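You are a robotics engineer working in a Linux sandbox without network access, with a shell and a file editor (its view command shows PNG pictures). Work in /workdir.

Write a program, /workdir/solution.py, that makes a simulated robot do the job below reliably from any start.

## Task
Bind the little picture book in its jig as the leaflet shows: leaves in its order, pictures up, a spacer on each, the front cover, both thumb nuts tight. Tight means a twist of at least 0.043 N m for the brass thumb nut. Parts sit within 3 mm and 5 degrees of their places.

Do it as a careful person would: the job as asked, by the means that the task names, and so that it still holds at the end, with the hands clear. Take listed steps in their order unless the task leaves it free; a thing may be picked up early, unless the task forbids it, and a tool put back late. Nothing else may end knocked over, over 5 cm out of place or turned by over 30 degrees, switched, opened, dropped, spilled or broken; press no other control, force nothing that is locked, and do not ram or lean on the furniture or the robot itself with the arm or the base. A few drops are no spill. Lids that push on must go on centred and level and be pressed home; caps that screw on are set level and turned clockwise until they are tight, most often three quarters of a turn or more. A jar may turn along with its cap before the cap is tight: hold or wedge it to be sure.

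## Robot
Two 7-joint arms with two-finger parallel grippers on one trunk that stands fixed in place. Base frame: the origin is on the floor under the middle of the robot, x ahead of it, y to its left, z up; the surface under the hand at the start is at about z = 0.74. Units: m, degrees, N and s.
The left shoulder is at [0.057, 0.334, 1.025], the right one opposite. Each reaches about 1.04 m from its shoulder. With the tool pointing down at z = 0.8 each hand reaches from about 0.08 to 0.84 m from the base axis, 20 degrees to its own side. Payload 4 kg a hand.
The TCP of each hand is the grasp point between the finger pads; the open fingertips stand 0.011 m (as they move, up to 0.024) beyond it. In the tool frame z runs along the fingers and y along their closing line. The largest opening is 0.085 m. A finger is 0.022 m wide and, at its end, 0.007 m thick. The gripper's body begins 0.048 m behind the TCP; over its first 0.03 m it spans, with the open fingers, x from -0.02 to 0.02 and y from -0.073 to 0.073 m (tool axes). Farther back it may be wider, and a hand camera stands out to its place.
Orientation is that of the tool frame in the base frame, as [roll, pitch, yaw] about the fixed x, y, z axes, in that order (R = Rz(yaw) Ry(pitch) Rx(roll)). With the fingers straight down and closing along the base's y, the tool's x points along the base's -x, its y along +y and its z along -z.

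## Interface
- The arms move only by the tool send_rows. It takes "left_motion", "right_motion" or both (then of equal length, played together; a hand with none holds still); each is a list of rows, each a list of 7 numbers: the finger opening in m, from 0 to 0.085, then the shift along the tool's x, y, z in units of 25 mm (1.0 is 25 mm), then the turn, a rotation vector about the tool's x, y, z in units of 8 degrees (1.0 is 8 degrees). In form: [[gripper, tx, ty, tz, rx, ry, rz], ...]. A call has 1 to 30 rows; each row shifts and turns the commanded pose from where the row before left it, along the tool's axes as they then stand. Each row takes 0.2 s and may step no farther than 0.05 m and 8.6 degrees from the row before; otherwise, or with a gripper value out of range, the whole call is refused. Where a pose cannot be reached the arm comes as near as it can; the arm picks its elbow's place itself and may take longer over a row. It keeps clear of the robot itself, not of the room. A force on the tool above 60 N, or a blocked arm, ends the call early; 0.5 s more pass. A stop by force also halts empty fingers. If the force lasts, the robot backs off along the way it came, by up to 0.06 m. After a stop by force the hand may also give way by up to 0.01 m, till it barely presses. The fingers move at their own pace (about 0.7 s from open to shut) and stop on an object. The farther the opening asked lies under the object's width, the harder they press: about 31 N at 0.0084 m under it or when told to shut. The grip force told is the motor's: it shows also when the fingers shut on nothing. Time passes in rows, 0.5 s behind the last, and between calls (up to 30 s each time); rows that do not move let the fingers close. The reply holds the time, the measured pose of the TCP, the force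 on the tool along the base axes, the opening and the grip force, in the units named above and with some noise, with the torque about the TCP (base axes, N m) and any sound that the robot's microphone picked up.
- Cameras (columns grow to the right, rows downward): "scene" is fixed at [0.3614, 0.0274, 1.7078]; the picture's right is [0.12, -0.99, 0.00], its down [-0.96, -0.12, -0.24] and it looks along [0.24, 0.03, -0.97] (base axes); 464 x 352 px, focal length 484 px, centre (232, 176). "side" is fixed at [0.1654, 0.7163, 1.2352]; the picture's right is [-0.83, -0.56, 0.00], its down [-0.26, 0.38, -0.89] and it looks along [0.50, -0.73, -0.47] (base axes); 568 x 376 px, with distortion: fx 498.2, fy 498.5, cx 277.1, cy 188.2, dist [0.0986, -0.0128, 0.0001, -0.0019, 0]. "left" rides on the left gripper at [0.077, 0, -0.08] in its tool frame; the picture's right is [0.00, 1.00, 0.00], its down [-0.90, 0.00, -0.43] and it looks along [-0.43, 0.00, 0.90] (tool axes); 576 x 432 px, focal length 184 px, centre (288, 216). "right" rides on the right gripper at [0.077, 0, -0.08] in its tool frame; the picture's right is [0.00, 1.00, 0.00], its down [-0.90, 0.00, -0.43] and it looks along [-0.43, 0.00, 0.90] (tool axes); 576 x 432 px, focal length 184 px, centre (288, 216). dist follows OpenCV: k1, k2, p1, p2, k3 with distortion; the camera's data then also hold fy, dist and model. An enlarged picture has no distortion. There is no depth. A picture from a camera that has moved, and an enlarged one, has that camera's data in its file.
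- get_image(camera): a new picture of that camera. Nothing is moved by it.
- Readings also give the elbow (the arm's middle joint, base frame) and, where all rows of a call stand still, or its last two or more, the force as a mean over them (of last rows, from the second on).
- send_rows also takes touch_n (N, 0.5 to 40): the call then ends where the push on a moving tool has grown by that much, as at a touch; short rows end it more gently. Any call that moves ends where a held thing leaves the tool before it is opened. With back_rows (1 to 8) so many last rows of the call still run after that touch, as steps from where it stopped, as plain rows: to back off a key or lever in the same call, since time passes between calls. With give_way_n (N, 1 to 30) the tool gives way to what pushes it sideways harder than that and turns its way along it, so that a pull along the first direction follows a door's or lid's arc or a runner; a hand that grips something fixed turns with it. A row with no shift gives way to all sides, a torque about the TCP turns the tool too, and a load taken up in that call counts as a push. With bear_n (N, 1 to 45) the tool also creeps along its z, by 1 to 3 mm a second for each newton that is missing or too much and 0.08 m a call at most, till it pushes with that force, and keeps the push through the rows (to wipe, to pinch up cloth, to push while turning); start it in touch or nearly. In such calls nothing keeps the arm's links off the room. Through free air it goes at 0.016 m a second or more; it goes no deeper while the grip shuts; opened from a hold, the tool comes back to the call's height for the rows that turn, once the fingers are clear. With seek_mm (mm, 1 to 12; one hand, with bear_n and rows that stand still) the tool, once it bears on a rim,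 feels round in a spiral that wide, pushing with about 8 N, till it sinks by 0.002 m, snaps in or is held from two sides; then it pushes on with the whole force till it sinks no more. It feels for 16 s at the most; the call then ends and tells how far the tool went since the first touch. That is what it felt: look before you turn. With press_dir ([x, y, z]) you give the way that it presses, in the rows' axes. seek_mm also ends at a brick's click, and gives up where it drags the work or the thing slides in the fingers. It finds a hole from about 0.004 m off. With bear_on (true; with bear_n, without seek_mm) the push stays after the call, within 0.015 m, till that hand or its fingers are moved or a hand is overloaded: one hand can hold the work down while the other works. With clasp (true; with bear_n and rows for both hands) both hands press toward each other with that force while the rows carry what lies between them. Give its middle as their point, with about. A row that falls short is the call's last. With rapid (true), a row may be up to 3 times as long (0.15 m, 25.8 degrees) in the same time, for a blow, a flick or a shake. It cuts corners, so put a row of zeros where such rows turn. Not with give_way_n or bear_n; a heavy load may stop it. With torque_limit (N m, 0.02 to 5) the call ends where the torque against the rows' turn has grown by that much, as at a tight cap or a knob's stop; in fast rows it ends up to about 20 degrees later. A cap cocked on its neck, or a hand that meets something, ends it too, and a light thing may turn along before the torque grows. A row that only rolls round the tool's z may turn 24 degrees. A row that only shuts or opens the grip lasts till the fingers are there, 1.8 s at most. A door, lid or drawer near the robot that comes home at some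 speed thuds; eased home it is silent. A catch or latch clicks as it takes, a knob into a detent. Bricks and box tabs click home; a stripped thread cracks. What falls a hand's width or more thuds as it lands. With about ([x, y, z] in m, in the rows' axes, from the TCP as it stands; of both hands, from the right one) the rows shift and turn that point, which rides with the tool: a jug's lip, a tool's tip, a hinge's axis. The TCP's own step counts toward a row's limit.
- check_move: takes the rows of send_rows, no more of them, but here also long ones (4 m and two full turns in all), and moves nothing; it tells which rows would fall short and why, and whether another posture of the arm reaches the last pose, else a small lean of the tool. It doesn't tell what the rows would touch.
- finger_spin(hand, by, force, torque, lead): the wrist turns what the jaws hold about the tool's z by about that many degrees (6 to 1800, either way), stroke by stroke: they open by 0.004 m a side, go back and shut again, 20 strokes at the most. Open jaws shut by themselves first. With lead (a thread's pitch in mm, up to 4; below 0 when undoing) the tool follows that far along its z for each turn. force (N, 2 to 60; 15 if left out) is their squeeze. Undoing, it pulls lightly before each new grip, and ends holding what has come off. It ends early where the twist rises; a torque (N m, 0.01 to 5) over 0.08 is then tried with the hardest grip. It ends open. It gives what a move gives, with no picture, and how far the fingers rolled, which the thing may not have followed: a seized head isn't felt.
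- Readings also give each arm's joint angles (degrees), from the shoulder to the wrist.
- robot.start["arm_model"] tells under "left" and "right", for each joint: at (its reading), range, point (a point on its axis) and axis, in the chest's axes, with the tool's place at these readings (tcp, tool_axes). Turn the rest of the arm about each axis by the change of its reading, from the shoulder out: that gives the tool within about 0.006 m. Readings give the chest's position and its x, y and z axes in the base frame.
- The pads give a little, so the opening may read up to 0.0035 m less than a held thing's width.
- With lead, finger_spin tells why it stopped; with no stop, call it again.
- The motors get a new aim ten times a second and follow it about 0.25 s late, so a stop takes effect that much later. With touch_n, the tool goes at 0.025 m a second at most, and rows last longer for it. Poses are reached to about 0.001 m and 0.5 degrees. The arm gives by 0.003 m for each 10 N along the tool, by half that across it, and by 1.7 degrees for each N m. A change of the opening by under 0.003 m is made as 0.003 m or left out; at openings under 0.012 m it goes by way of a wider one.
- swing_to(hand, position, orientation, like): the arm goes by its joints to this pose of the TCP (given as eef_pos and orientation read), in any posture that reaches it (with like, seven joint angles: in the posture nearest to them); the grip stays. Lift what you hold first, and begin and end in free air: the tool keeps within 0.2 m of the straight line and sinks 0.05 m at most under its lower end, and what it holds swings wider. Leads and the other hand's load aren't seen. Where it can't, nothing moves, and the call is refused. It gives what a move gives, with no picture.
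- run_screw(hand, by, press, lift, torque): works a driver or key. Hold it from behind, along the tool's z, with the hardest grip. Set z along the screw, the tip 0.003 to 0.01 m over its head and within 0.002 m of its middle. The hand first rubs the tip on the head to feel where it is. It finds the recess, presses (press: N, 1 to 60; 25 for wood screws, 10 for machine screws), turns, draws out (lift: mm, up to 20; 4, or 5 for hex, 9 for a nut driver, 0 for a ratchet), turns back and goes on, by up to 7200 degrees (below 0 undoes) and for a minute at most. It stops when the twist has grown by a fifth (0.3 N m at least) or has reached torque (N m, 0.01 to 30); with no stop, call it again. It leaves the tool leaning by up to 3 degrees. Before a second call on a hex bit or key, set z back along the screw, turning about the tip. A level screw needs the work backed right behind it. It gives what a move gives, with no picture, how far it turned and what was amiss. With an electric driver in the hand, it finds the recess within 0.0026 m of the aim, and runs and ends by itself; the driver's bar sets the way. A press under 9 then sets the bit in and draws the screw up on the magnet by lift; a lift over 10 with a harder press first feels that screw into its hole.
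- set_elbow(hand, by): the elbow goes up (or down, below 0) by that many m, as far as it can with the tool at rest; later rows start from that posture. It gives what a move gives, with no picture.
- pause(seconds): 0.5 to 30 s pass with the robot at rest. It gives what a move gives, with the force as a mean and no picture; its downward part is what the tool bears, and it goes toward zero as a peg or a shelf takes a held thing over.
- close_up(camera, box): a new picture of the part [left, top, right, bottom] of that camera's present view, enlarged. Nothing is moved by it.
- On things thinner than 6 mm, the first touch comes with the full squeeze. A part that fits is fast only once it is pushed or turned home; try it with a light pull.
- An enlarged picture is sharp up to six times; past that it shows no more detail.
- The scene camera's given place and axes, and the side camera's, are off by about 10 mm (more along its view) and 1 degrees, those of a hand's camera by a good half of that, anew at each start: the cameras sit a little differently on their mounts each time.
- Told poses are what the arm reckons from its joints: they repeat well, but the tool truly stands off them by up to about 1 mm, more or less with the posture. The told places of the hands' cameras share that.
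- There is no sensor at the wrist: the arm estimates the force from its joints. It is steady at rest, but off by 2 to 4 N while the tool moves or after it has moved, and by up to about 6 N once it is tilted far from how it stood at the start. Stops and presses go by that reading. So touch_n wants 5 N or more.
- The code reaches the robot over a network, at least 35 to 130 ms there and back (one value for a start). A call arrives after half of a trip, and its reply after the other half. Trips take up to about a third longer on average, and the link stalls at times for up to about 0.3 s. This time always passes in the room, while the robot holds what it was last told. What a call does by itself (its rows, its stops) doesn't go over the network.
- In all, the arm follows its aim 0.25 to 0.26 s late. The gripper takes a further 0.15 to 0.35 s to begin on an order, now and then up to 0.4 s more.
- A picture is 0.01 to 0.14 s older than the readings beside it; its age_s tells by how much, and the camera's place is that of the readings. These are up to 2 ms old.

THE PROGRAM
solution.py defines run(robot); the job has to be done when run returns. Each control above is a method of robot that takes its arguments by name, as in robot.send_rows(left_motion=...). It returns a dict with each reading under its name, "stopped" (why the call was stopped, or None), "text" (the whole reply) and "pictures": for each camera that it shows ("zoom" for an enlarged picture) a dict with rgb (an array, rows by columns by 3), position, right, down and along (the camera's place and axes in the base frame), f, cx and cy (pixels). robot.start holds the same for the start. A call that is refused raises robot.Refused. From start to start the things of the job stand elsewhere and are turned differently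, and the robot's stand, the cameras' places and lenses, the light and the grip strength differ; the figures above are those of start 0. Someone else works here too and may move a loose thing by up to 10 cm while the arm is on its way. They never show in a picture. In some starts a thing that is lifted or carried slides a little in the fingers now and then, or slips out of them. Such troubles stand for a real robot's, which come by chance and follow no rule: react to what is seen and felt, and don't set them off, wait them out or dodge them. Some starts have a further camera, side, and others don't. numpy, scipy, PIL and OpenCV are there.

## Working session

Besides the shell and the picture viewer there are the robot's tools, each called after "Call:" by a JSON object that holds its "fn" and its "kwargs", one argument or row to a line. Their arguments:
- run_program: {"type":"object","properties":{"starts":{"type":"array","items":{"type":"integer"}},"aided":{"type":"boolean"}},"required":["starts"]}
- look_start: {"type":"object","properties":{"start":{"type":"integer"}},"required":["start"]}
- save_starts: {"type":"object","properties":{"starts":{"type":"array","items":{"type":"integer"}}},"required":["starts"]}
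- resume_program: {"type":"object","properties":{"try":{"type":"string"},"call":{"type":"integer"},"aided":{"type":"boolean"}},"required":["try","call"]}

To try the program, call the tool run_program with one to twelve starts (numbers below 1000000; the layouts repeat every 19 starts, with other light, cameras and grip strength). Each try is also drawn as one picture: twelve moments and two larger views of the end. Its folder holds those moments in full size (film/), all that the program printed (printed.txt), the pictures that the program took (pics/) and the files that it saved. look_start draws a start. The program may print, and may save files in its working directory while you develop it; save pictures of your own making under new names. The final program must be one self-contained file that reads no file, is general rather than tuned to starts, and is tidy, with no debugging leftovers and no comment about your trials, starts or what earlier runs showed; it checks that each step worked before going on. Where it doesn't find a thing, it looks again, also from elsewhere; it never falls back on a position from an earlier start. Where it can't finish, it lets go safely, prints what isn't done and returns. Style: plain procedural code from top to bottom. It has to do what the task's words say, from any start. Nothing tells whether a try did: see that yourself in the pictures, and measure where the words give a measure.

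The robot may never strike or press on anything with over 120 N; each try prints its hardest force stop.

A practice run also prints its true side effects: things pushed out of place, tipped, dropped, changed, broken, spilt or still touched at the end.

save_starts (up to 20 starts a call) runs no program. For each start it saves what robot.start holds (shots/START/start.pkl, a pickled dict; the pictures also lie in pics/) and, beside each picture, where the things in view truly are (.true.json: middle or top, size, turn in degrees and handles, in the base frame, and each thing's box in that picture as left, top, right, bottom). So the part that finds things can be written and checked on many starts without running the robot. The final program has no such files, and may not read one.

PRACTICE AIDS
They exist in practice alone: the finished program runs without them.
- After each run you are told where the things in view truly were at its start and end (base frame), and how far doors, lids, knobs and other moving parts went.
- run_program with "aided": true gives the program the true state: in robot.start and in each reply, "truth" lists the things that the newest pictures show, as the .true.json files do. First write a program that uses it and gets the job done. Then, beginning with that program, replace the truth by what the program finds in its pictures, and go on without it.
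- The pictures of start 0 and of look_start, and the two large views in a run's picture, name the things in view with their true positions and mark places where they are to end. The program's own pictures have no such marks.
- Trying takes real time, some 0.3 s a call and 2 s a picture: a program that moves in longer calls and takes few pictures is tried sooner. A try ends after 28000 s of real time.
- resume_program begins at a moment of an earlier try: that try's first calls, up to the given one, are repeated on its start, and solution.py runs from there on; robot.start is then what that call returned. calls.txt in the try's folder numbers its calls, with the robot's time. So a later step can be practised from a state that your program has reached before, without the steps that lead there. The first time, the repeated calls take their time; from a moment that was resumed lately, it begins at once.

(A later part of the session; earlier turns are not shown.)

```bash
cd /workdir && awk '{split($2,a,"#"); n=a[2]+0; if(n>=652 && n<=945) print}' runs/047_start147/log.txt | cut -c1-230 | grep -v "fit.* spot " | head -230
```

```text
 951.2 #652 COVERDIFF 196 0.62
 952.2 #653   mv r 1 (594.3 27.4 824.4|-179.9 1.2 97.9) err [ 2.2  -6.7  -4.07] F [-0.1, -2.2, -0.2] w 0.0131 18.0  
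 953.1 #654   mv r 1 (592.3 34.1 829.2|-179.7 -0.4 97.8) err [0.2  0.   0.73] F [1.2, -0.5, 0.1] w 0.0131 18.0  
 955.1 #655   mv r 7 (592.5 34.3 818.3|-179.8 -0.4 97.8) err [0.4 0.2 3. ] F [-2.3, -0.6, 3.2] w 0.0131 18.0 {'touch_n': 6} 
 955.9 #656   mv r 1 (592.7 34.2 818.3|-179.6 -0.8 97.8) err [ 0.2 -0.1  0. ] F [-1.7, -0.2, 0.6] w 0.0131 17.8  
 955.9 #656 NUTZ (592.5 34.2 791.9|0.9 -0.4 52.9)
 955.9 #656 RELEASE nut (592.5 34.2 791.9|0.9 -0.4 52.9) slant 1
 957.3 #657   mv r 2 (592.6 34.1 818.2|-179.6 -0.8 97.8) err [ 0.08 -0.19 -0.1 ] F [-1.5, -0.3, 0.0] w 0.0229 0.0  
 958.3 #658   mv r 2 (592.6 34.4 831.7|-179.6 -0.8 97.8) err [0.07 0.13 0.91] F [0.3, -2.2, -0.7] w 0.0229 0.0  
 958.3 #658 PRINT Setback: the book came along with the thumb nut
 958.3 #658 STATE e658
 964.3 #660   mv r 4 (592.7 33.9 934.4|-179.6 -0.8 97.8) err [ 0.16 -0.38  0.6 ] F [0.0, -1.1, 2.1] w 0.0229 0.0  
 968.7 #661   mv r 19 (359.0 -399.9 1008.1|-179.8 -0.1 49.8) err [-1.   0.1 -1.9] F [1.7, 1.0, 2.2] w 0.0229 0.0  
 973.4 #663   mv r 16 (557.8 -43.0 932.6|179.9 0.3 30.7) err [-1.13  0.9  -1.04] F [-0.8, -2.1, -1.2] w 0.0851 0.1  
 974.5 #664   mv r 3 (557.6 -43.3 877.2|179.9 0.1 30.3) err [-1.33  0.6  -1.28] F [-0.1, -1.6, 1.4] w 0.0851 0.0  
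 975.3 #665   mv r 1 (557.8 -43.7 878.0|179.9 0.0 30.3) err [-0.99  0.14 -0.35] F [-0.1, -1.6, 1.6] w 0.0851 0.0  
 975.3 #666 fit197 measure_jig jig q 1.00 n 238 (612.8 28.9 762.2|0.0 0.0 89.3) d (-4.4 -1.2 -0.2|0.0 0.0 0.4)
 976.2 #667   mv r 1 (559.4 -47.2 873.8|179.9 0.0 30.3) err [-0.84  0.77 -0.36] F [1.4, -0.7, 1.7] w 0.0851 0.1  
 977.0 #668   mv r 1 (559.5 -47.2 873.7|179.9 0.0 30.3) err [-0.65  0.7  -0.42] F [0.8, -0.7, 1.4] w 0.0851 0.1  
 977.0 #669 fit198 fit_top cover q 0.67 n 176 (613.8 23.2 783.4|-1.3 -1.8 89.7) d (-5.7 -1.0 3.2|-1.3 -1.8 0.4) jig: (-5.7 -1.0 21.2|-1.3 -1.8 0.4)
 977.0 #669 RESEAT (-5.7 -1.0 21.2|-1.3 -1.8 0.4)
 979.4 #670   mv r 8 (612.4 -23.5 824.5|-179.7 0.1 89.7) err [-1.16  0.28 -1.14] F [0.5, -2.4, 0.9] w 0.07 0.1  
 980.2 #671   mv r 1 (613.3 -23.3 815.2|-179.8 0.1 89.6) err [-0.26  0.48 -0.25] F [0.6, -2.4, 0.1] w 0.07 0.0  
 983.2 #672   mv r 12 (613.3 -23.5 780.4|-179.8 0.1 89.5) err [-0.26  0.28 -0.05] F [-0.5, -0.5, 2.3] w 0.07 0.1 {'touch_n': 6} 
 984.6 #673   mv r 2 (612.4 -23.1 781.1|179.8 -0.0 89.5) err [-1.14  0.65  0.65] F [-2.9, 0.3, 4.2] w 0.056 18.4  
 985.8 #674   mv r 2 (613.7 -23.6 783.9|179.7 0.2 89.8) err [ 0.28  0.08 -0.61] F [-1.6, 0.1, -0.4] w 0.056 18.3  
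 986.5 #675   mv r 1 (611.9 -18.0 785.6|179.8 0.3 89.4) err [-0.37  0.1  -0.85] F [-0.3, -1.5, 0.0] w 0.056 18.3  
 987.3 #676   mv r 1 (611.8 -18.0 784.6|179.8 0.3 89.4) err [-0.47  0.1   0.15] F [0.1, 0.0, -0.6] w 0.056 18.3  
 989.1 #677   mv r 6 (612.1 -17.8 781.4|-180.0 0.2 89.4) err [-0.59  0.39  2.58] F [-1.6, -1.1, 4.1] w 0.056 18.3 {'touch_n': 6} 
 989.9 #678   mv r 1 (612.1 -17.8 781.5|179.9 0.2 89.4) err [0.  0.  0.1] F [-0.7, -0.4, 1.9] w 0.056 17.8  
 990.9 #679   mv r 2 (611.5 -19.1 781.8|179.7 0.2 89.4) err [0.75 0.59 0.39] F [1.9, 1.0, 0.6] w 0.056 18.1  
 992.1 #680   mv r 2 (610.8 -20.0 781.9|179.7 0.2 89.4) err [-0.03 -0.37  0.45] F [-0.5, -0.4, 0.9] w 0.0668 0.0  
 993.8 #681   mv r 5 (610.3 -19.5 830.8|179.7 0.2 89.4) err [-0.52  0.17  0.11] F [-0.2, -0.3, 0.6] w 0.0668 0.0  
 996.0 #682   mv r 8 (559.4 -47.7 877.6|179.9 -0.2 29.7) err [-0.84  0.27 -0.71] F [0.0, -0.6, -0.2] w 0.0851 0.0  
 996.8 #683   mv r 1 (559.9 -47.4 878.0|179.9 -0.2 29.9) err [-0.25  0.55 -0.24] F [0.0, -1.4, -0.3] w 0.0851 0.0  
 996.8 #684 fit199 measure_jig jig q 0.91 n 217 (613.2 29.2 762.5|-0.0 0.1 89.3) d (0.3 -0.4 0.4|-0.0 0.1 -0.0)
 997.7 #685   mv r 1 (560.2 -47.6 874.0|179.9 -0.2 29.9) err [-0.4   0.06 -0.55] F [-0.5, -1.1, 1.4] w 0.0851 0.1  
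 998.5 #686   mv r 1 (560.1 -47.6 873.9|179.9 -0.2 29.9) err [-0.46  0.05 -0.59] F [-0.5, -1.2, 1.5] w 0.0851 0.1  
 998.5 #687 fit200 fit_top cover q 0.65 n 166 (612.6 23.5 782.8|-1.1 -0.7 89.3) d (-5.7 0.6 2.3|-1.1 -0.7 0.0) jig: (-5.7 0.6 20.3|-1.1 -0.7 0.0)
 998.5 #687 RESEAT (-5.7 0.6 20.3|-1.1 -0.7 0.0)
1000.9 #688   mv r 8 (611.1 -23.0 824.5|-179.6 0.1 89.3) err [-0.88  0.46 -1.14] F [-1.6, -1.4, 1.8] w 0.0704 0.1  
1001.6 #689   mv r 1 (612.0 -22.9 815.8|-179.8 0.0 89.6) err [ 0.02  0.56 -0.04] F [-2.6, -1.7, 1.9] w 0.0704 0.1  
1004.6 #690   mv r 12 (611.8 -23.0 780.6|-179.8 0.0 89.6) err [-0.18  0.46 -0.24] F [0.1, -0.3, 3.4] w 0.0704 0.1 {'touch_n': 6} 
1006.9 #691   mv r 2 (611.8 -23.1 780.8|-179.7 0.0 89.6) err [-0.16  0.31 -0.01] F [0.4, -0.2, 3.4] w 0.056 18.9  
1007.9 #692   mv r 2 (611.4 -23.3 784.6|-179.8 0.1 89.6) err [-0.54  0.08 -0.21] F [-1.1, -0.5, -0.9] w 0.056 18.1  
1008.8 #693   mv r 1 (611.8 -17.7 786.2|180.0 -0.1 89.2) err [-0.83  0.08 -0.64] F [-0.8, -3.1, -1.8] w 0.056 18.8  
1009.6 #694   mv r 1 (612.7 -18.1 784.9|179.9 -0.1 89.1) err [ 0.07 -0.32  0.06] F [-0.7, -1.9, -1.1] w 0.056 18.3  
1011.3 #695   mv r 6 (612.8 -17.1 781.3|180.0 -0.1 89.1) err [0.23 0.39 2.02] F [-0.1, -2.7, 2.3] w 0.056 18.3 {'touch_n': 6} 
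1012.1 #696   mv r 1 (612.4 -17.1 781.3|180.0 -0.1 89.1) err [-0.4  0.   0. ] F [0.0, -1.8, -0.4] w 0.056 19.2  
1013.1 #697   mv r 2 (611.3 -17.4 782.1|179.9 -0.1 89.1) err [-0.33  0.44  0.8 ] F [0.4, -2.3, -1.3] w 0.056 17.9  
1014.5 #698   mv r 2 (611.4 -17.4 781.8|179.9 -0.1 89.1) err [-0.2   0.4   0.42] F [-0.2, -2.0, 1.0] w 0.0668 0.1  
1016.1 #699   mv r 5 (611.0 -17.8 830.8|179.9 -0.1 89.1) err [-0.58 -0.04  0.14] F [-1.3, -1.1, 0.9] w 0.0668 0.0  
1018.4 #700   mv r 8 (560.9 -47.9 878.7|180.0 0.1 29.8) err [ 0.3  -0.24  0.  ] F [-1.5, -1.1, 0.5] w 0.0851 0.2  
1019.2 #701   mv r 1 (560.9 -47.7 878.5|180.0 0.2 29.9) err [ 0.27 -0.02 -0.2 ] F [-1.4, -1.1, 0.6] w 0.0851 0.1  
1019.2 #702 fit201 measure_jig jig q 0.86 n 204 (613.0 28.9 762.3|0.0 0.0 89.3) d (-0.4 0.2 -0.3|0.0 0.0 0.0)
1020.3 #703   mv r 2 (535.5 -5.3 873.4|179.9 0.2 29.9) err [-0.01 -0.67 -0.89] F [-0.6, -0.2, 1.0] w 0.0851 0.0  
1021.1 #704   mv r 1 (535.4 -5.4 874.0|180.0 0.1 29.9) err [-0.11 -0.7  -0.2 ] F [-0.3, -0.1, 1.1] w 0.0851 0.0  
1021.1 #705 fit202 fit_top cover q 0.64 n 157 (612.4 27.9 783.1|0.4 -2.0 89.1) d (-1.0 0.6 2.8|0.4 -2.0 -0.2) jig: (-1.0 0.6 20.8|0.4 -2.0 -0.2)
1021.1 #705 RESEAT (-1.0 0.6 20.8|0.4 -2.0 -0.2)
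1023.5 #706   mv r 8 (612.2 -18.4 825.5|-179.8 -0.1 89.3) err [ 0.53  0.72 -0.14] F [0.1, -0.9, -0.6] w 0.0704 0.0  
1024.3 #707   mv r 1 (611.6 -19.0 815.1|-179.9 -0.1 89.0) err [-0.07  0.12 -0.48] F [-1.1, -2.5, -0.1] w 0.0704 0.0  
1027.3 #708   mv r 12 (612.2 -18.6 780.2|-179.9 -0.1 89.1) err [ 0.53  0.52 -0.38] F [-0.6, -1.1, 1.4] w 0.0704 0.1 {'touch_n': 6} 
1028.9 #709   mv r 2 (612.2 -18.6 780.4|-179.9 -0.1 89.1) err [ 0.47  0.47 -0.15] F [-0.7, -1.1, 1.6] w 0.056 18.6  
1029.9 #710   mv r 2 (611.6 -19.1 783.8|-179.9 0.0 89.1) err [-0.17 -0.08 -0.73] F [-0.9, -1.5, -2.8] w 0.056 18.2  
1030.7 #711   mv r 1 (613.1 -18.4 786.4|-179.9 0.0 89.0) err [ 0.66 -0.27 -0.18] F [-1.5, -3.0, -2.0] w 0.056 18.8  
1031.5 #712   mv r 1 (612.8 -18.0 784.6|-179.9 0.0 89.1) err [0.36 0.13 0.02] F [-1.8, -2.2, -0.2] w 0.056 19.0  
1033.3 #713   mv r 6 (612.3 -18.3 780.1|-179.9 -0.1 89.0) err [ 0.18 -0.05  1.03] F [-0.5, -0.6, 3.4] w 0.056 18.8 {'touch_n': 6} 
1034.3 #714   mv r 2 (612.1 -19.2 780.2|-179.9 -0.1 89.1) err [-0.39  1.05  1.03] F [-1.0, 0.1, 4.5] w 0.056 18.7  
1036.5 #715   mv r 2 (612.1 -19.4 780.1|-179.9 -0.1 89.1) err [-0.35  0.75  0.82] F [-0.8, -1.2, 2.2] w 0.0668 0.0  
1038.3 #716   mv r 6 (612.0 -20.1 830.3|-180.0 -0.1 89.6) err [-0.42 -0.03 -0.35] F [-0.8, -1.3, -0.2] w 0.0668 0.1  
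1040.5 #717   mv r 8 (560.3 -47.5 878.6|179.8 -0.2 29.7) err [-0.1   0.5   0.16] F [3.1, -1.4, -2.8] w 0.0851 0.1  
1041.3 #718   mv r 1 (560.3 -47.4 878.1|179.8 -0.1 29.9) err [-0.09  0.55 -0.36] F [3.2, -1.7, -2.5] w 0.0851 0.1  
1041.3 #719 fit203 measure_jig jig q 0.86 n 204 (613.0 29.0 762.3|0.0 0.0 89.3) d (0.1 -0.0 -0.0|0.0 0.0 0.0)
1042.4 #720   mv r 2 (584.7 -91.2 873.5|180.0 -0.1 29.9) err [-0.64  0.06 -0.76] F [-0.2, 1.2, 2.0] w 0.0851 0.1  
1043.2 #721   mv r 1 (585.0 -91.6 873.8|179.8 -0.1 29.9) err [-0.27 -0.35 -0.39] F [-0.3, 1.6, 1.9] w 0.0851 0.0  
1043.2 #722 fit204 fit_top cover q 0.59 n 141 (613.3 29.3 784.2|-1.5 -2.0 89.3) d (0.3 -0.2 3.9|-1.5 -2.0 -0.1) jig: (0.3 -0.2 21.9|-1.5 -2.0 -0.1)
1043.2 #722 RESEAT (0.3 -0.2 21.9|-1.5 -2.0 -0.1)
1045.7 #723   mv r 8 (612.7 -18.1 824.8|-179.9 0.0 89.2) err [ 0.06 -0.4  -0.84] F [-2.0, -1.2, 0.4] w 0.0704 0.1  
1046.4 #724   mv r 1 (612.8 -17.4 816.0|180.0 -0.1 89.1) err [0.16 0.3  0.44] F [-2.2, -2.2, -0.3] w 0.0704 0.2  
1049.4 #725   mv r 12 (612.5 -17.7 779.8|-179.9 0.0 89.1) err [-0.14 -0.   -0.76] F [-1.5, -1.5, 2.0] w 0.0704 0.2 {'touch_n': 6} 
1051.0 #726   mv r 2 (612.7 -17.9 780.5|-179.9 0.0 89.1) err [ 0.07 -0.2   0.02] F [-0.7, -1.7, 1.4] w 0.0563 18.9  
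1052.0 #727   mv r 2 (612.6 -17.9 783.2|-179.9 0.1 89.1) err [-0.04 -0.18 -1.28] F [-0.8, -0.6, -1.3] w 0.0563 18.4  
1052.8 #728   mv r 1 (612.5 -18.0 786.0|-179.9 0.1 89.1) err [ 0.02  0.02 -0.56] F [-1.8, -1.0, -2.9] w 0.0563 18.8  
1053.6 #729   mv r 1 (612.3 -18.0 784.5|-179.9 0.1 89.1) err [-0.18  0.02 -0.06] F [-1.0, -0.2, -1.7] w 0.0563 18.2  
1055.9 #730   mv r 6 (612.4 -18.0 780.6|180.0 -0.2 89.5) err [-0.24  0.04  1.49] F [0.4, -0.5, 2.8] w 0.0563 18.4 {'touch_n': 6} stopped in row 6 (right hand): the force on the tool changed by as much as was asked; the 
1056.9 #731   mv r 2 (611.6 -19.4 780.6|179.8 -0.2 89.2) err [0.84 0.6  0.  ] F [2.4, 1.0, 1.5] w 0.056 18.6  
1058.3 #732   mv r 2 (610.9 -20.1 780.7|179.9 -0.2 89.2) err [ 0.05 -0.16  0.1 ] F [1.3, 0.4, 1.6] w 0.0668 0.0  
1060.2 #733   mv r 6 (610.7 -20.4 830.5|179.8 -0.2 89.2) err [-0.15 -0.44 -0.18] F [0.4, 0.4, -0.4] w 0.0668 0.1  
1062.3 #734   mv r 8 (559.8 -47.6 878.3|179.7 -0.1 29.6) err [-0.64  0.29 -0.11] F [0.9, 0.1, -0.7] w 0.0851 0.1  
1063.1 #735   mv r 1 (560.1 -47.4 878.3|179.7 -0.1 29.8) err [-0.28  0.46 -0.1 ] F [0.4, 0.1, -1.1] w 0.0851 0.1  
1063.1 #736 fit205 measure_jig jig q 0.86 n 204 (613.3 28.8 762.2|0.0 0.0 89.3) d (-0.2 -0.2 -0.0|0.0 0.0 -0.0)
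1064.2 #737   mv r 1 (560.6 -48.4 873.9|179.7 0.0 29.8) err [-0.07 -0.37 -0.33] F [0.3, 0.2, 1.3] w 0.0851 0.1  
1065.0 #738   mv r 1 (560.6 -48.2 874.3|179.7 -0.1 29.8) err [-0.06 -0.14  0.1 ] F [0.2, 0.2, 1.1] w 0.0851 0.0  
1065.0 #739 fit206 fit_top cover q 0.62 n 158 (612.5 22.9 783.5|-0.9 -1.8 89.5) d (-5.9 0.7 3.3|-0.9 -1.8 0.2) jig: (-5.9 0.7 21.3|-0.9 -1.8 0.2)
1065.0 #739 RESEAT (-5.9 0.7 21.3|-0.9 -1.8 0.2)
1067.3 #740   mv r 8 (612.1 -23.5 824.7|-179.8 0.3 89.6) err [ 0.01  0.61 -0.94] F [-1.8, -1.0, 0.7] w 0.0704 0.0  
1068.1 #741   mv r 1 (612.2 -24.0 815.3|-179.9 0.1 89.5) err [ 0.11  0.11 -0.22] F [1.2, -1.0, 1.2] w 0.0704 0.0  
1071.1 #742   mv r 12 (612.2 -24.1 780.0|180.0 0.0 89.5) err [ 0.11  0.01 -0.52] F [0.1, -1.7, 1.6] w 0.0704 0.1 {'touch_n': 6} 
1072.5 #743   mv r 2 (612.1 -24.2 780.1|180.0 0.0 89.5) err [-0.   -0.09 -0.37] F [0.5, -1.4, 2.3] w 0.056 19.1  
1073.5 #744   mv r 2 (612.5 -23.9 783.8|-179.9 0.1 89.5) err [ 0.4   0.22 -0.63] F [1.2, -0.9, -1.2] w 0.056 19.1  
1074.2 #745   mv r 1 (612.7 -17.9 786.6|180.0 0.1 89.5) err [-0.02  0.28  0.08] F [1.2, -1.4, -1.8] w 0.056 18.2  
1075.0 #746   mv r 1 (612.3 -17.9 784.6|180.0 0.1 89.5) err [-0.42  0.28  0.08] F [1.3, -0.7, -0.3] w 0.056 18.4  
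1076.8 #747   mv r 6 (613.1 -18.6 780.3|180.0 0.0 89.5) err [ 0.01 -0.17  1.35] F [-0.1, -0.2, 0.5] w 0.056 18.7 {'touch_n': 6} 
1077.8 #748   mv r 2 (612.3 -19.6 780.1|180.0 0.0 89.5) err [0.17 0.68 1.02] F [0.6, 0.5, 0.9] w 0.056 18.4  
1079.2 #749   mv r 2 (612.4 -19.8 779.1|-180.0 0.0 89.6) err [ 0.25  0.41 -0.09] F [0.8, 0.3, 0.9] w 0.0668 0.1  
1081.0 #750   mv r 6 (611.7 -19.8 830.8|-180.0 -0.1 89.6) err [-0.47  0.37  0.16] F [-1.4, -2.3, 0.6] w 0.0668 0.0  
1083.1 #751   mv r 8 (560.2 -48.0 878.5|179.9 -0.3 29.9) err [-0.47  0.03  0.12] F [1.1, -1.2, 1.4] w 0.0851 0.1  
1083.9 #752   mv r 1 (560.3 -47.9 878.6|179.9 -0.2 30.0) err [-0.32  0.12  0.21] F [0.7, -1.2, 1.4] w 0.0851 0.0  
1083.9 #753 fit207 measure_jig jig q 0.89 n 212 (613.1 29.3 762.2|0.0 0.0 89.3) d (0.5 0.2 -0.0|0.0 0.0 0.0)
1085.2 #754   mv r 2 (536.1 -3.7 875.0|179.8 0.2 29.6) err [0.46 0.5  0.79] F [0.2, -2.0, -0.4] w 0.0851 0.1  
1086.0 #755   mv r 1 (536.0 -4.0 874.7|179.9 0.3 29.6) err [0.32 0.15 0.41] F [0.2, -2.0, -0.4] w 0.0851 0.0  
1086.0 #756 fit208 fit_top cover q 0.63 n 153 (613.1 29.7 781.9|-0.3 0.0 89.7) d (0.4 0.1 1.7|-0.3 0.0 0.4) jig: (0.4 0.1 19.7|-0.3 0.0 0.4)
1086.0 #756 PLAN nut ('left', -50, 0, [-50])
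1087.3 #757   mv r 3 (535.5 -4.2 934.6|180.0 0.1 29.7) err [-0.22 -0.07  0.95] F [-0.3, -1.4, 0.2] w 0.0851 0.1  
1091.3 #758   mv r 17 (359.3 -400.2 1010.9|-179.8 -0.3 50.0) err [-0.7 -0.2  0.9] F [1.4, 0.1, 0.6] w 0.0851 0.0  
1095.5 #759   mv l 18 (593.4 29.4 836.6|179.8 -0.1 -97.9) err [ 0.26 -0.18  0.16] F [0.4, -1.2, -0.1] w 0.0268 0.1  
1096.3 #760   mv l 1 (593.1 29.5 836.9|-180.0 -0.2 -97.8) err [-0.06 -0.06  0.44] F [0.2, -1.2, 0.1] w 0.0268 0.0  
1100.2 #762   mv l 16 (593.6 29.6 837.3|179.7 0.0 -2.0) err [ 0.44 -0.    0.8 ] F [-1.5, -3.1, 1.3] w 0.0268 0.1  
1100.2 #763 fit209 nut_on_post crown q 0.00 n 12 (593.1 29.6 787.5|0.0 0.0 0.0) d (0.0 0.0 0.0|0.0 0.0 0.0) jig: (0.0 20.0 25.3|0.0 0.0 -89.3)
1100.2 #763 NUT gap None
1101.8 #764   mv l 4 (593.1 29.3 934.1|179.7 0.0 -2.1) err [-0.1  -0.3   0.44] F [-0.5, -0.9, 0.7] w 0.0268 0.1  
1105.8 #765   mv l 17 (359.5 400.1 1009.7|179.9 -0.5 -50.1) err [-0.5  0.1 -0.3] F [-0.7, -1.7, -1.6] w 0.0268 0.0  
1108.1 #766   mv r 8 (441.5 -268.7 900.5|180.0 0.2 9.9) err [-0.52  0.09  0.5 ] F [-1.8, 0.7, 1.3] w 0.0851 0.0  
1108.9 #767   mv r 1 (442.4 -268.4 900.2|-179.9 0.2 10.0) err [0.43 0.38 0.15] F [-1.3, 0.6, 1.4] w 0.0851 0.0  
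1108.9 #768 wide768
1109.9 #769   mv r 1 (442.4 -268.5 900.3|-179.9 0.2 10.0) err [0.39 0.24 0.23] F [-1.4, 0.6, 1.3] w 0.0851 0.1  
1109.9 #770 wide770
1110.9 #771   mv r 1 (442.4 -268.5 900.3|-179.9 0.2 10.0) err [0.35 0.22 0.21] F [-1.3, 0.6, 1.3] w 0.0851 0.0  
1110.9 #772 wide772
1112.3 #773   mv r 3 (427.7 -189.6 900.1|179.9 0.2 10.0) err [-0.6   0.38  0.1 ] F [-0.6, -1.2, -0.5] w 0.0851 0.0  
1113.1 #774   mv r 1 (427.7 -190.1 900.1|-179.9 0.2 10.0) err [-0.54 -0.16  0.09] F [-0.7, -1.1, -0.3] w 0.0851 0.0  
1113.1 #775 wide775
1114.1 #776   mv r 1 (427.8 -190.1 900.2|-179.9 0.2 10.0) err [-0.38 -0.14  0.18] F [-0.8, -1.2, -0.2] w 0.0851 0.1  
1114.1 #777 wide777
1115.1 #778   mv r 1 (427.8 -190.1 900.2|-179.9 0.2 10.0) err [-0.34 -0.13  0.16] F [-0.7, -1.2, -0.2] w 0.0851 0.1  
1115.1 #779 wide779
1117.9 #780   mv r 6 (455.3 -346.9 900.8|179.8 -0.1 10.0) err [-0.45  0.7   0.8 ] F [1.1, -2.4, 0.8] w 0.0851 0.1  
1118.8 #781   mv r 1 (455.3 -347.0 900.9|179.8 -0.2 10.0) err [-0.41  0.53  0.82] F [1.2, -2.3, 0.9] w 0.0851 0.0  
1118.8 #782 wide782
1119.8 #783   mv r 1 (455.3 -347.0 900.8|179.8 -0.1 10.0) err [-0.37  0.48  0.64] F [1.1, -2.5, 0.8] w 0.0851 0.1  
1119.8 #784 wide784
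1120.8 #785   mv r 1 (455.3 -347.0 900.9|179.8 -0.1 10.0) err [-0.33  0.43  0.67] F [1.1, -2.5, 0.7] w 0.0851 0.0  
1120.8 #786 wide786
1122.2 #787   mv r 2 (455.2 -347.5 933.7|179.8 -0.2 10.0) err [-0.4  -0.11  0.04] F [1.6, -1.2, -0.8] w 0.0851 0.0  
1128.0 #788   mv r 22 (580.6 -51.5 980.1|-179.9 -0.1 179.8) err [ 0.6 -1.5  0.1] F [-0.5, -2.1, 1.5] w 0.0851 0.1  
1128.8 #789   mv r 1 (580.5 -51.4 980.2|-179.9 -0.1 179.8) err [ 0.44 -1.25  0.19] F [-0.4, -2.1, 1.5] w 0.0851 0.0  
1128.8 #790 wide790
1130.8 #793   mv r 1 (580.5 -51.4 980.1|-179.9 -0.1 179.8) err [ 0.4  -1.13  0.07] F [-0.5, -2.2, 1.5] w 0.0851 0.0  
1130.8 #794 wide794
1136.6 #798   mv r 17 (358.9 -400.6 1010.2|179.9 0.0 49.9) err [-1.1 -0.6  0.2] F [0.6, -0.1, 1.1] w 0.0851 0.1  
1140.2 #799   mv l 15 (540.5 75.6 933.3|179.9 0.3 -28.1) err [ 0.75  0.05 -0.34] F [-0.7, -2.4, 0.5] w 0.0851 0.0  
1141.0 #800   mv l 1 (540.4 75.8 911.1|179.8 0.1 -28.1) err [0.65 0.25 1.18] F [0.0, -1.0, 0.5] w 0.0851 0.0  
1141.8 #801   mv l 1 (540.4 75.5 910.5|179.8 0.2 -28.1) err [ 0.58 -0.07  0.46] F [0.0, -1.2, 0.4] w 0.0851 0.1  
1141.8 #802 fit250 examine nut q 0.94 n 105 (592.6 46.9 793.2|-0.0 -0.0 -0.0) d (0.0 -0.2 -0.7|-0.0 -0.0 -0.0) jig: (17.3 20.8 31.0|-0.0 -0.0 -89.3)
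1143.1 #803   mv l 3 (568.5 128.2 910.5|179.7 0.2 -28.1) err [ 0.3  -0.18  0.58] F [-1.8, -1.2, 0.1] w 0.0851 0.1  
1143.9 #804   mv l 1 (568.6 128.4 910.4|179.8 0.1 -28.1) err [0.37 0.04 0.42] F [-1.7, -1.0, 0.3] w 0.0851 0.1  
1143.9 #805 fit251 examine nut q 0.76 n 171 (592.8 46.8 792.8|0.0 0.0 0.0) d (0.2 -0.1 -0.4|0.0 0.0 0.0) jig: (17.2 20.6 30.6|0.0 0.0 -89.3)
1143.9 #805 fit252 examine nut q 0.40 n 80 (586.4 46.9 796.8|171.2 90.0 173.1) d (2.4 0.1 -0.2|-1.9 0.0 0.0)
1143.9 #805 fit253 examine nut q 0.36 n 71 (587.5 44.0 797.9|-3.6 90.0 25.0) d (1.3 0.0 0.1|1.4 -0.0 -0.0) jig: (14.3 25.8 35.7|-3.6 90.0 -64.3)
1143.9 #805 fit254 examine nut q 0.40 n 80 (589.4 41.3 795.2|-5.3 90.0 56.3) d (4.1 -0.0 -0.3|-1.5 -0.0 -0.0) jig: (11.7 23.8 33.0|-5.3 90.0 -33.1)
1143.9 #805 fit255 examine nut q 0.41 n 82 (592.4 40.8 797.9|-169.6 90.0 -78.3) d (1.3 0.2 -0.0|-1.3 0.0 -0.0) jig: (11.2 20.9 35.7|-169.6 90.0 -167.6)
1143.9 #805 fit256 examine nut q 0.39 n 76 (595.3 41.6 800.2|177.5 90.0 -63.9) d (-1.0 0.3 0.0|1.3 0.0 0.0) jig: (12.0 17.9 38.0|177.5 90.0 -153.2)
1143.9 #805 fit257 examine nut q 0.35 n 70 (598.3 43.3 802.0|175.9 90.0 -35.0) d (-2.8 0.2 -0.7|0.9 0.0 0.0) jig: (13.8 15.0 39.8|175.9 90.0 -124.3)
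1146.3 #806   mv l 5 (512.5 23.2 910.2|180.0 0.1 -28.1) err [1.19 0.48 0.28] F [0.0, -2.2, 0.8] w 0.0851 0.0  
1147.1 #807   mv l 1 (512.4 23.0 910.1|179.8 0.1 -28.1) err [0.97 0.23 0.15] F [-0.3, -2.1, 0.6] w 0.0851 0.1  
1147.1 #808 fit258 examine nut q 0.73 n 244 (592.6 46.8 793.1|0.0 0.0 0.0) d (-0.2 0.1 0.2|0.0 0.0 0.0) jig: (17.3 20.8 30.9|0.0 0.0 -89.3)
1147.1 #808 fit259 examine nut q 0.35 n 105 (586.6 47.2 798.1|-176.7 90.0 -175.2) d (0.7 0.4 -0.1|-1.5 0.0 -0.0)
1147.1 #808 fit260 examine nut q 0.30 n 89 (587.8 44.6 800.0|-0.8 90.0 24.9) d (-1.2 0.6 0.6|4.3 -0.0 -0.0) jig: (14.9 25.5 37.8|-0.8 90.0 -64.4)
1147.1 #808 fit261 examine nut q 0.35 n 105 (590.0 42.0 797.5|4.0 90.0 66.6) d (1.3 0.0 0.5|-2.6 -0.0 0.0) jig: (12.4 23.3 35.3|4.0 90.0 -22.7)
1147.1 #808 fit262 examine nut q 0.35 n 106 (592.4 40.8 799.1|-175.2 90.0 -86.1) d (-0.2 0.4 0.1|0.9 0.0 -0.0) jig: (11.2 20.9 36.8|-175.2 90.0 -175.4)
1147.1 #808 fit263 examine nut q 0.32 n 96 (595.5 41.8 801.6|-149.7 90.0 -30.5) d (-2.7 0.1 0.3|0.8 0.0 -0.0) jig: (12.3 17.7 39.4|-149.7 90.0 -119.8)
1147.1 #808 fit264 examine nut q 0.33 n 99 (598.2 43.6 802.4|179.9 90.0 -31.1) d (-3.6 0.1 -0.3|1.0 0.0 0.0) jig: (14.0 15.1 40.2|179.9 90.0 -120.4)
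1149.5 #809   mv l 3 (540.5 76.6 909.1|180.0 -0.2 -28.1) err [0.73 1.29 0.03] F [-1.3, -0.9, -0.4] w 0.0851 0.1  
1150.3 #810   mv l 1 (540.2 76.2 909.0|-179.9 -0.2 -28.1) err [ 0.36  0.76 -0.07] F [-1.6, -1.2, -0.2] w 0.0851 0.1  
1151.2 #812   mv l 1 (540.2 76.2 909.0|-179.9 -0.2 -28.1) err [ 0.32  0.69 -0.07] F [-1.6, -1.1, -0.1] w 0.0851 0.1  
1151.2 #813 EXAMINED nut ('(592.6 46.8 793.1|0.0 0.0 0.0)', 'axis', array([ 0., -0.,  1.]))
1152.7 #814   mv l 1 (539.6 75.6 933.8|180.0 -0.3 -28.2) err [-0.31  0.02  0.15] F [-1.6, -0.9, -0.9] w 0.0851 0.0  
1156.4 #815   mv l 15 (360.2 400.3 1009.9|-179.9 -0.2 -50.1) err [ 0.2  0.3 -0.1] F [-0.8, -2.7, 0.5] w 0.0851 0.1  
1161.1 #816   mv r 20 (592.2 47.1 853.7|-179.8 0.1 55.0) err [-0.39  0.26  0.2 ] F [0.1, -1.1, 1.6] w 0.02 0.0  
1161.1 #816 TAKE fetch_home nut right (592.6 46.8 793.1|0.0 0.0 0.0) grip (-0.0 0.0 25.4|180.0 0.0 54.9) w 13.6
1162.6 #817   mv r 1 (592.8 47.2 841.5|-179.9 -0.1 55.1) err [0.21 0.36 1.  ] F [-1.3, -1.5, 1.5] w 0.02 0.0  
1163.8 #818   mv r 3 (592.8 46.0 833.5|-179.9 -0.1 55.1) err [ 0.21 -0.84  1.  ] F [0.1, 0.0, 1.5] w 0.02 0.1  
1165.8 #819   mv r 6 (592.7 47.3 818.2|-179.9 -0.1 55.1) err [ 0.3  -0.3   0.59] F [0.6, -1.7, 1.1] w 0.02 0.1 {'touch_n': 6} 
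1167.2 #820   mv r 2 (592.5 47.8 818.5|-179.9 -0.1 55.1) err [0.07 0.23 0.83] F [0.4, -1.2, 0.8] w 0.0137 16.9  
1169.0 #821   mv r 3 (592.3 48.4 838.7|180.0 0.1 55.1) err [-0.13  0.81  0.95] F [0.4, -1.4, -3.0] w 0.0137 18.4  
1169.0 #822 fit265 in_hand nut q 0.79 n 37 (592.1 48.1 812.7|-0.2 -0.0 0.0) d (0.1 0.4 0.0|0.0 0.0 0.0) jig: (18.5 21.2 50.5|-0.2 -0.0 -89.3)
1169.0 #822 fit266 in_hand crown q 0.59 n 27 (592.3 48.2 812.7|-0.2 -0.0 0.0) d (0.2 0.5 -0.0|-0.0 -0.0 0.0) jig: (18.6 21.1 50.5|-0.2 -0.0 -89.3)
1170.9 #823   mv r 12 (563.2 -47.6 835.1|-179.9 -0.1 56.5) err [ 61.91 210.94   7.52] F [0.2, -2.1, 0.3] w 0.0167 1.7  stopped in row 4 (right hand): the held thing left the tool; the commanded pose is now the
1170.9 #823 PRINT Setback: the right hand was stopped: stopped in row 4 (right hand): the held thing left the tool; the commanded pose is now the measured one
1170.9 #823 STATE e823
1173.2 #825   mv r 4 (562.9 -48.6 933.4|-179.9 -0.2 56.5) err [-0.3  -1.   -0.28] F [-0.7, -1.4, 0.0] w 0.0088 0.0  
1177.0 #826   mv r 16 (359.4 -399.8 1010.2|179.9 0.0 50.2) err [-0.6  0.2  0.2] F [2.2, -0.4, 0.2] w 0.0088 0.0  
1182.4 #828   mv r 16 (561.5 -49.0 935.2|-179.8 0.2 29.9) err [ 0.95 -1.45  1.56] F [-0.1, -0.8, -0.2] w 0.0851 0.1  
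1183.8 #829   mv r 3 (561.5 -48.5 879.4|-179.8 0.2 29.9) err [ 0.95 -0.95  1.04] F [0.0, -1.2, 1.5] w 0.0851 0.1  
1184.6 #830   mv r 1 (561.4 -48.5 879.5|-179.8 0.2 29.9) err [ 0.76 -0.85  1.04] F [0.0, -1.1, 1.6] w 0.0851 0.0  
1184.6 #831 fit267 measure_jig jig q 0.45 n 107 (611.8 28.6 762.5|0.0 0.0 90.4) d (-0.7 1.3 0.3|0.0 0.0 1.1)
1186.2 #832   mv r 1 (560.5 -47.1 899.8|-179.7 0.0 30.0) err [-0.05  0.45 -0.2 ] F [-0.7, -2.0, 1.4] w 0.0851 0.1  
1187.0 #833   mv r 1 (560.6 -47.2 900.0|-179.7 0.0 30.0) err [0.06 0.31 0.02] F [-0.7, -2.1, 1.4] w 0.0851 0.1  
1187.0 #834 wide834
1188.8 #836   mv r 2 (560.7 -47.3 933.8|-179.7 0.0 30.0) err [0.15 0.17 0.15] F [-0.2, -1.6, 0.5] w 0.0851 0.0  
1192.7 #837   mv r 16 (359.0 -400.5 1010.2|179.7 -0.4 50.0) err [-1.  -0.5  0.2] F [0.0, 0.4, 1.4] w 0.0851 0.0  
1195.0 #838   mv l 9 (464.3 202.6 933.2|-179.8 0.3 -18.0) err [-0.14  0.   -0.44] F [-1.1, -1.8, 0.5] w 0.0851 0.0  
1196.2 #839   mv l 3 (463.8 202.7 875.0|-179.8 0.2 -18.1) err [-0.64  0.1  -0.55] F [-0.5, -1.3, 0.1] w 0.0851 0.1  
1197.0 #840   mv l 1 (463.9 202.5 875.2|-179.8 0.1 -18.1) err [-0.48 -0.11 -0.29] F [-0.7, -1.4, 0.3] w 0.0851 0.0  
1197.0 #841 fit269 measure_jig jig q 0.82 n 194 (518.2 235.3 763.2|0.0 -0.0 89.8) d (4.2 3.7 3.8|0.0 -0.0 0.3)
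1197.9 #842   mv l 1 (460.7 206.2 875.5|179.9 0.2 -17.7) err [-0.21 -0.28  0.33] F [-1.0, -1.9, -0.7] w 0.0851 0.0  
1198.7 #843   mv l 1 (460.5 206.1 875.8|180.0 0.2 -17.8) err [-0.39 -0.35  0.59] F [-0.7, -1.7, -0.4] w 0.0851 0.1  
1198.7 #844 fit270 fit_top cover q 0.00 n 7 (518.2 235.3 781.2|0.0 0.0 89.8) d (0.0 0.0 0.0|0.0 0.0 -0.0) jig: (0.0 0.0 18.0|0.0 0.0 -0.0)
1198.7 #845 wide845
1200.7 #846   mv l 1 (460.7 206.9 879.5|179.9 0.2 -17.8) err [-0.21  0.42  0.18] F [-0.3, -1.1, 0.4] w 0.0851 0.0  
1201.4 #847   mv l 1 (460.6 206.7 879.5|180.0 0.2 -17.8) err [-0.29  0.18  0.16] F [-0.3, -1.1, 0.3] w 0.0851 0.1  
1201.4 #848 fit271 measure_jig jig q 0.82 n 194 (518.2 235.5 763.0|0.0 -0.0 89.9) d (0.3 -0.0 -0.2|0.0 -0.0 0.0)
1202.3 #849   mv l 1 (460.6 206.7 875.1|179.9 0.2 -17.8) err [-0.34 -0.03  0.11] F [-0.5, -1.3, 0.7] w 0.0851 0.0  
1203.1 #850   mv l 1 (460.6 206.7 875.1|180.0 0.2 -17.8) err [-0.3  -0.03  0.1 ] F [-0.6, -1.2, 0.7] w 0.0851 0.1  
1203.1 #851 fit272 fit_top cover q 0.00 n 6 (518.2 235.5 781.0|0.0 0.0 89.9) d (0.0 0.0 0.0|0.0 0.0 -0.0) jig: (0.0 0.0 18.0|0.0 0.0 -0.0)
1203.1 #852 wide852
1205.0 #853   mv l 1 (460.9 206.6 879.5|180.0 0.2 -17.8) err [-0.04 -0.13  0.36] F [-0.3, -1.9, 0.0] w 0.0851 0.1  
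1205.8 #854   mv l 1 (460.8 206.5 879.2|179.9 0.2 -17.8) err [-0.13 -0.22  0.03] F [-0.3, -1.9, 0.0] w 0.0851 0.0  
1205.8 #855 fit273 measure_jig jig q 0.82 n 194 (518.2 235.6 763.4|0.0 -0.0 89.8) d (0.1 0.1 0.4|0.0 -0.0 -0.0)
1206.9 #856   mv l 2 (474.9 254.3 875.4|179.8 0.2 -17.8) err [-1.1  -0.16  0.05] F [0.1, -1.5, -1.4] w 0.0851 0.1  
1207.7 #857   mv l 1 (475.7 254.3 875.1|179.9 0.2 -17.8) err [-0.19 -0.14 -0.26] F [-0.3, -1.0, -1.1] w 0.0851 0.1  
1207.7 #858 fit274 fit_top cover q 0.33 n 86 (512.6 236.8 783.6|0.4 -0.8 89.6) d (1.2 5.6 2.3|0.4 -0.8 -0.2) jig: (1.2 5.6 20.3|0.4 -0.8 -0.2)
1207.7 #859 wide859
1209.7 #860   mv l 2 (459.9 206.9 878.9|180.0 -0.2 -17.3) err [-0.94  0.09 -0.6 ] F [-0.4, -1.6, -1.7] w 0.0851 0.0  
1210.5 #861   mv l 1 (460.1 207.1 879.1|179.8 -0.3 -17.3) err [-0.64  0.28 -0.34] F [-0.2, -1.6, -1.6] w 0.0851 0.0  
1210.5 #862 fit275 measure_jig jig q 0.82 n 194 (518.1 235.6 763.3|0.0 -0.0 89.9) d (-0.0 0.0 -0.1|0.0 -0.0 0.0)
1211.7 #863   mv l 2 (445.1 158.5 875.5|179.9 -0.2 -17.3) err [-0.57 -0.66  0.2 ] F [-1.1, -1.4, -0.4] w 0.0851 0.0  
1212.5 #864   mv l 1 (445.2 159.0 875.3|180.0 -0.2 -17.8) err [-0.41 -0.1  -0.02] F [-1.2, -1.2, -0.3] w 0.0851 0.1  
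1212.5 #865 fit276 fit_top cover q 0.00 n 0 (518.1 235.6 781.3|0.0 0.0 89.9) d (0.0 -0.0 0.0|0.0 0.0 0.0) jig: (0.0 -0.0 18.0|0.0 0.0 0.0)
1212.5 #866 wide866
```

```bash
cd /workdir && python3 -c "
import cv2,numpy as np
ims=[cv2.imread('runs/047_start147/fits/%03d.jpg'%k) for k in (198,202,208,250,267,269)]
cv2.imwrite('/tmp/a.png',np.vstack([np.hstack(ims[:3]),np.hstack(ims[3:])]))"
```

```text
(no output)
```

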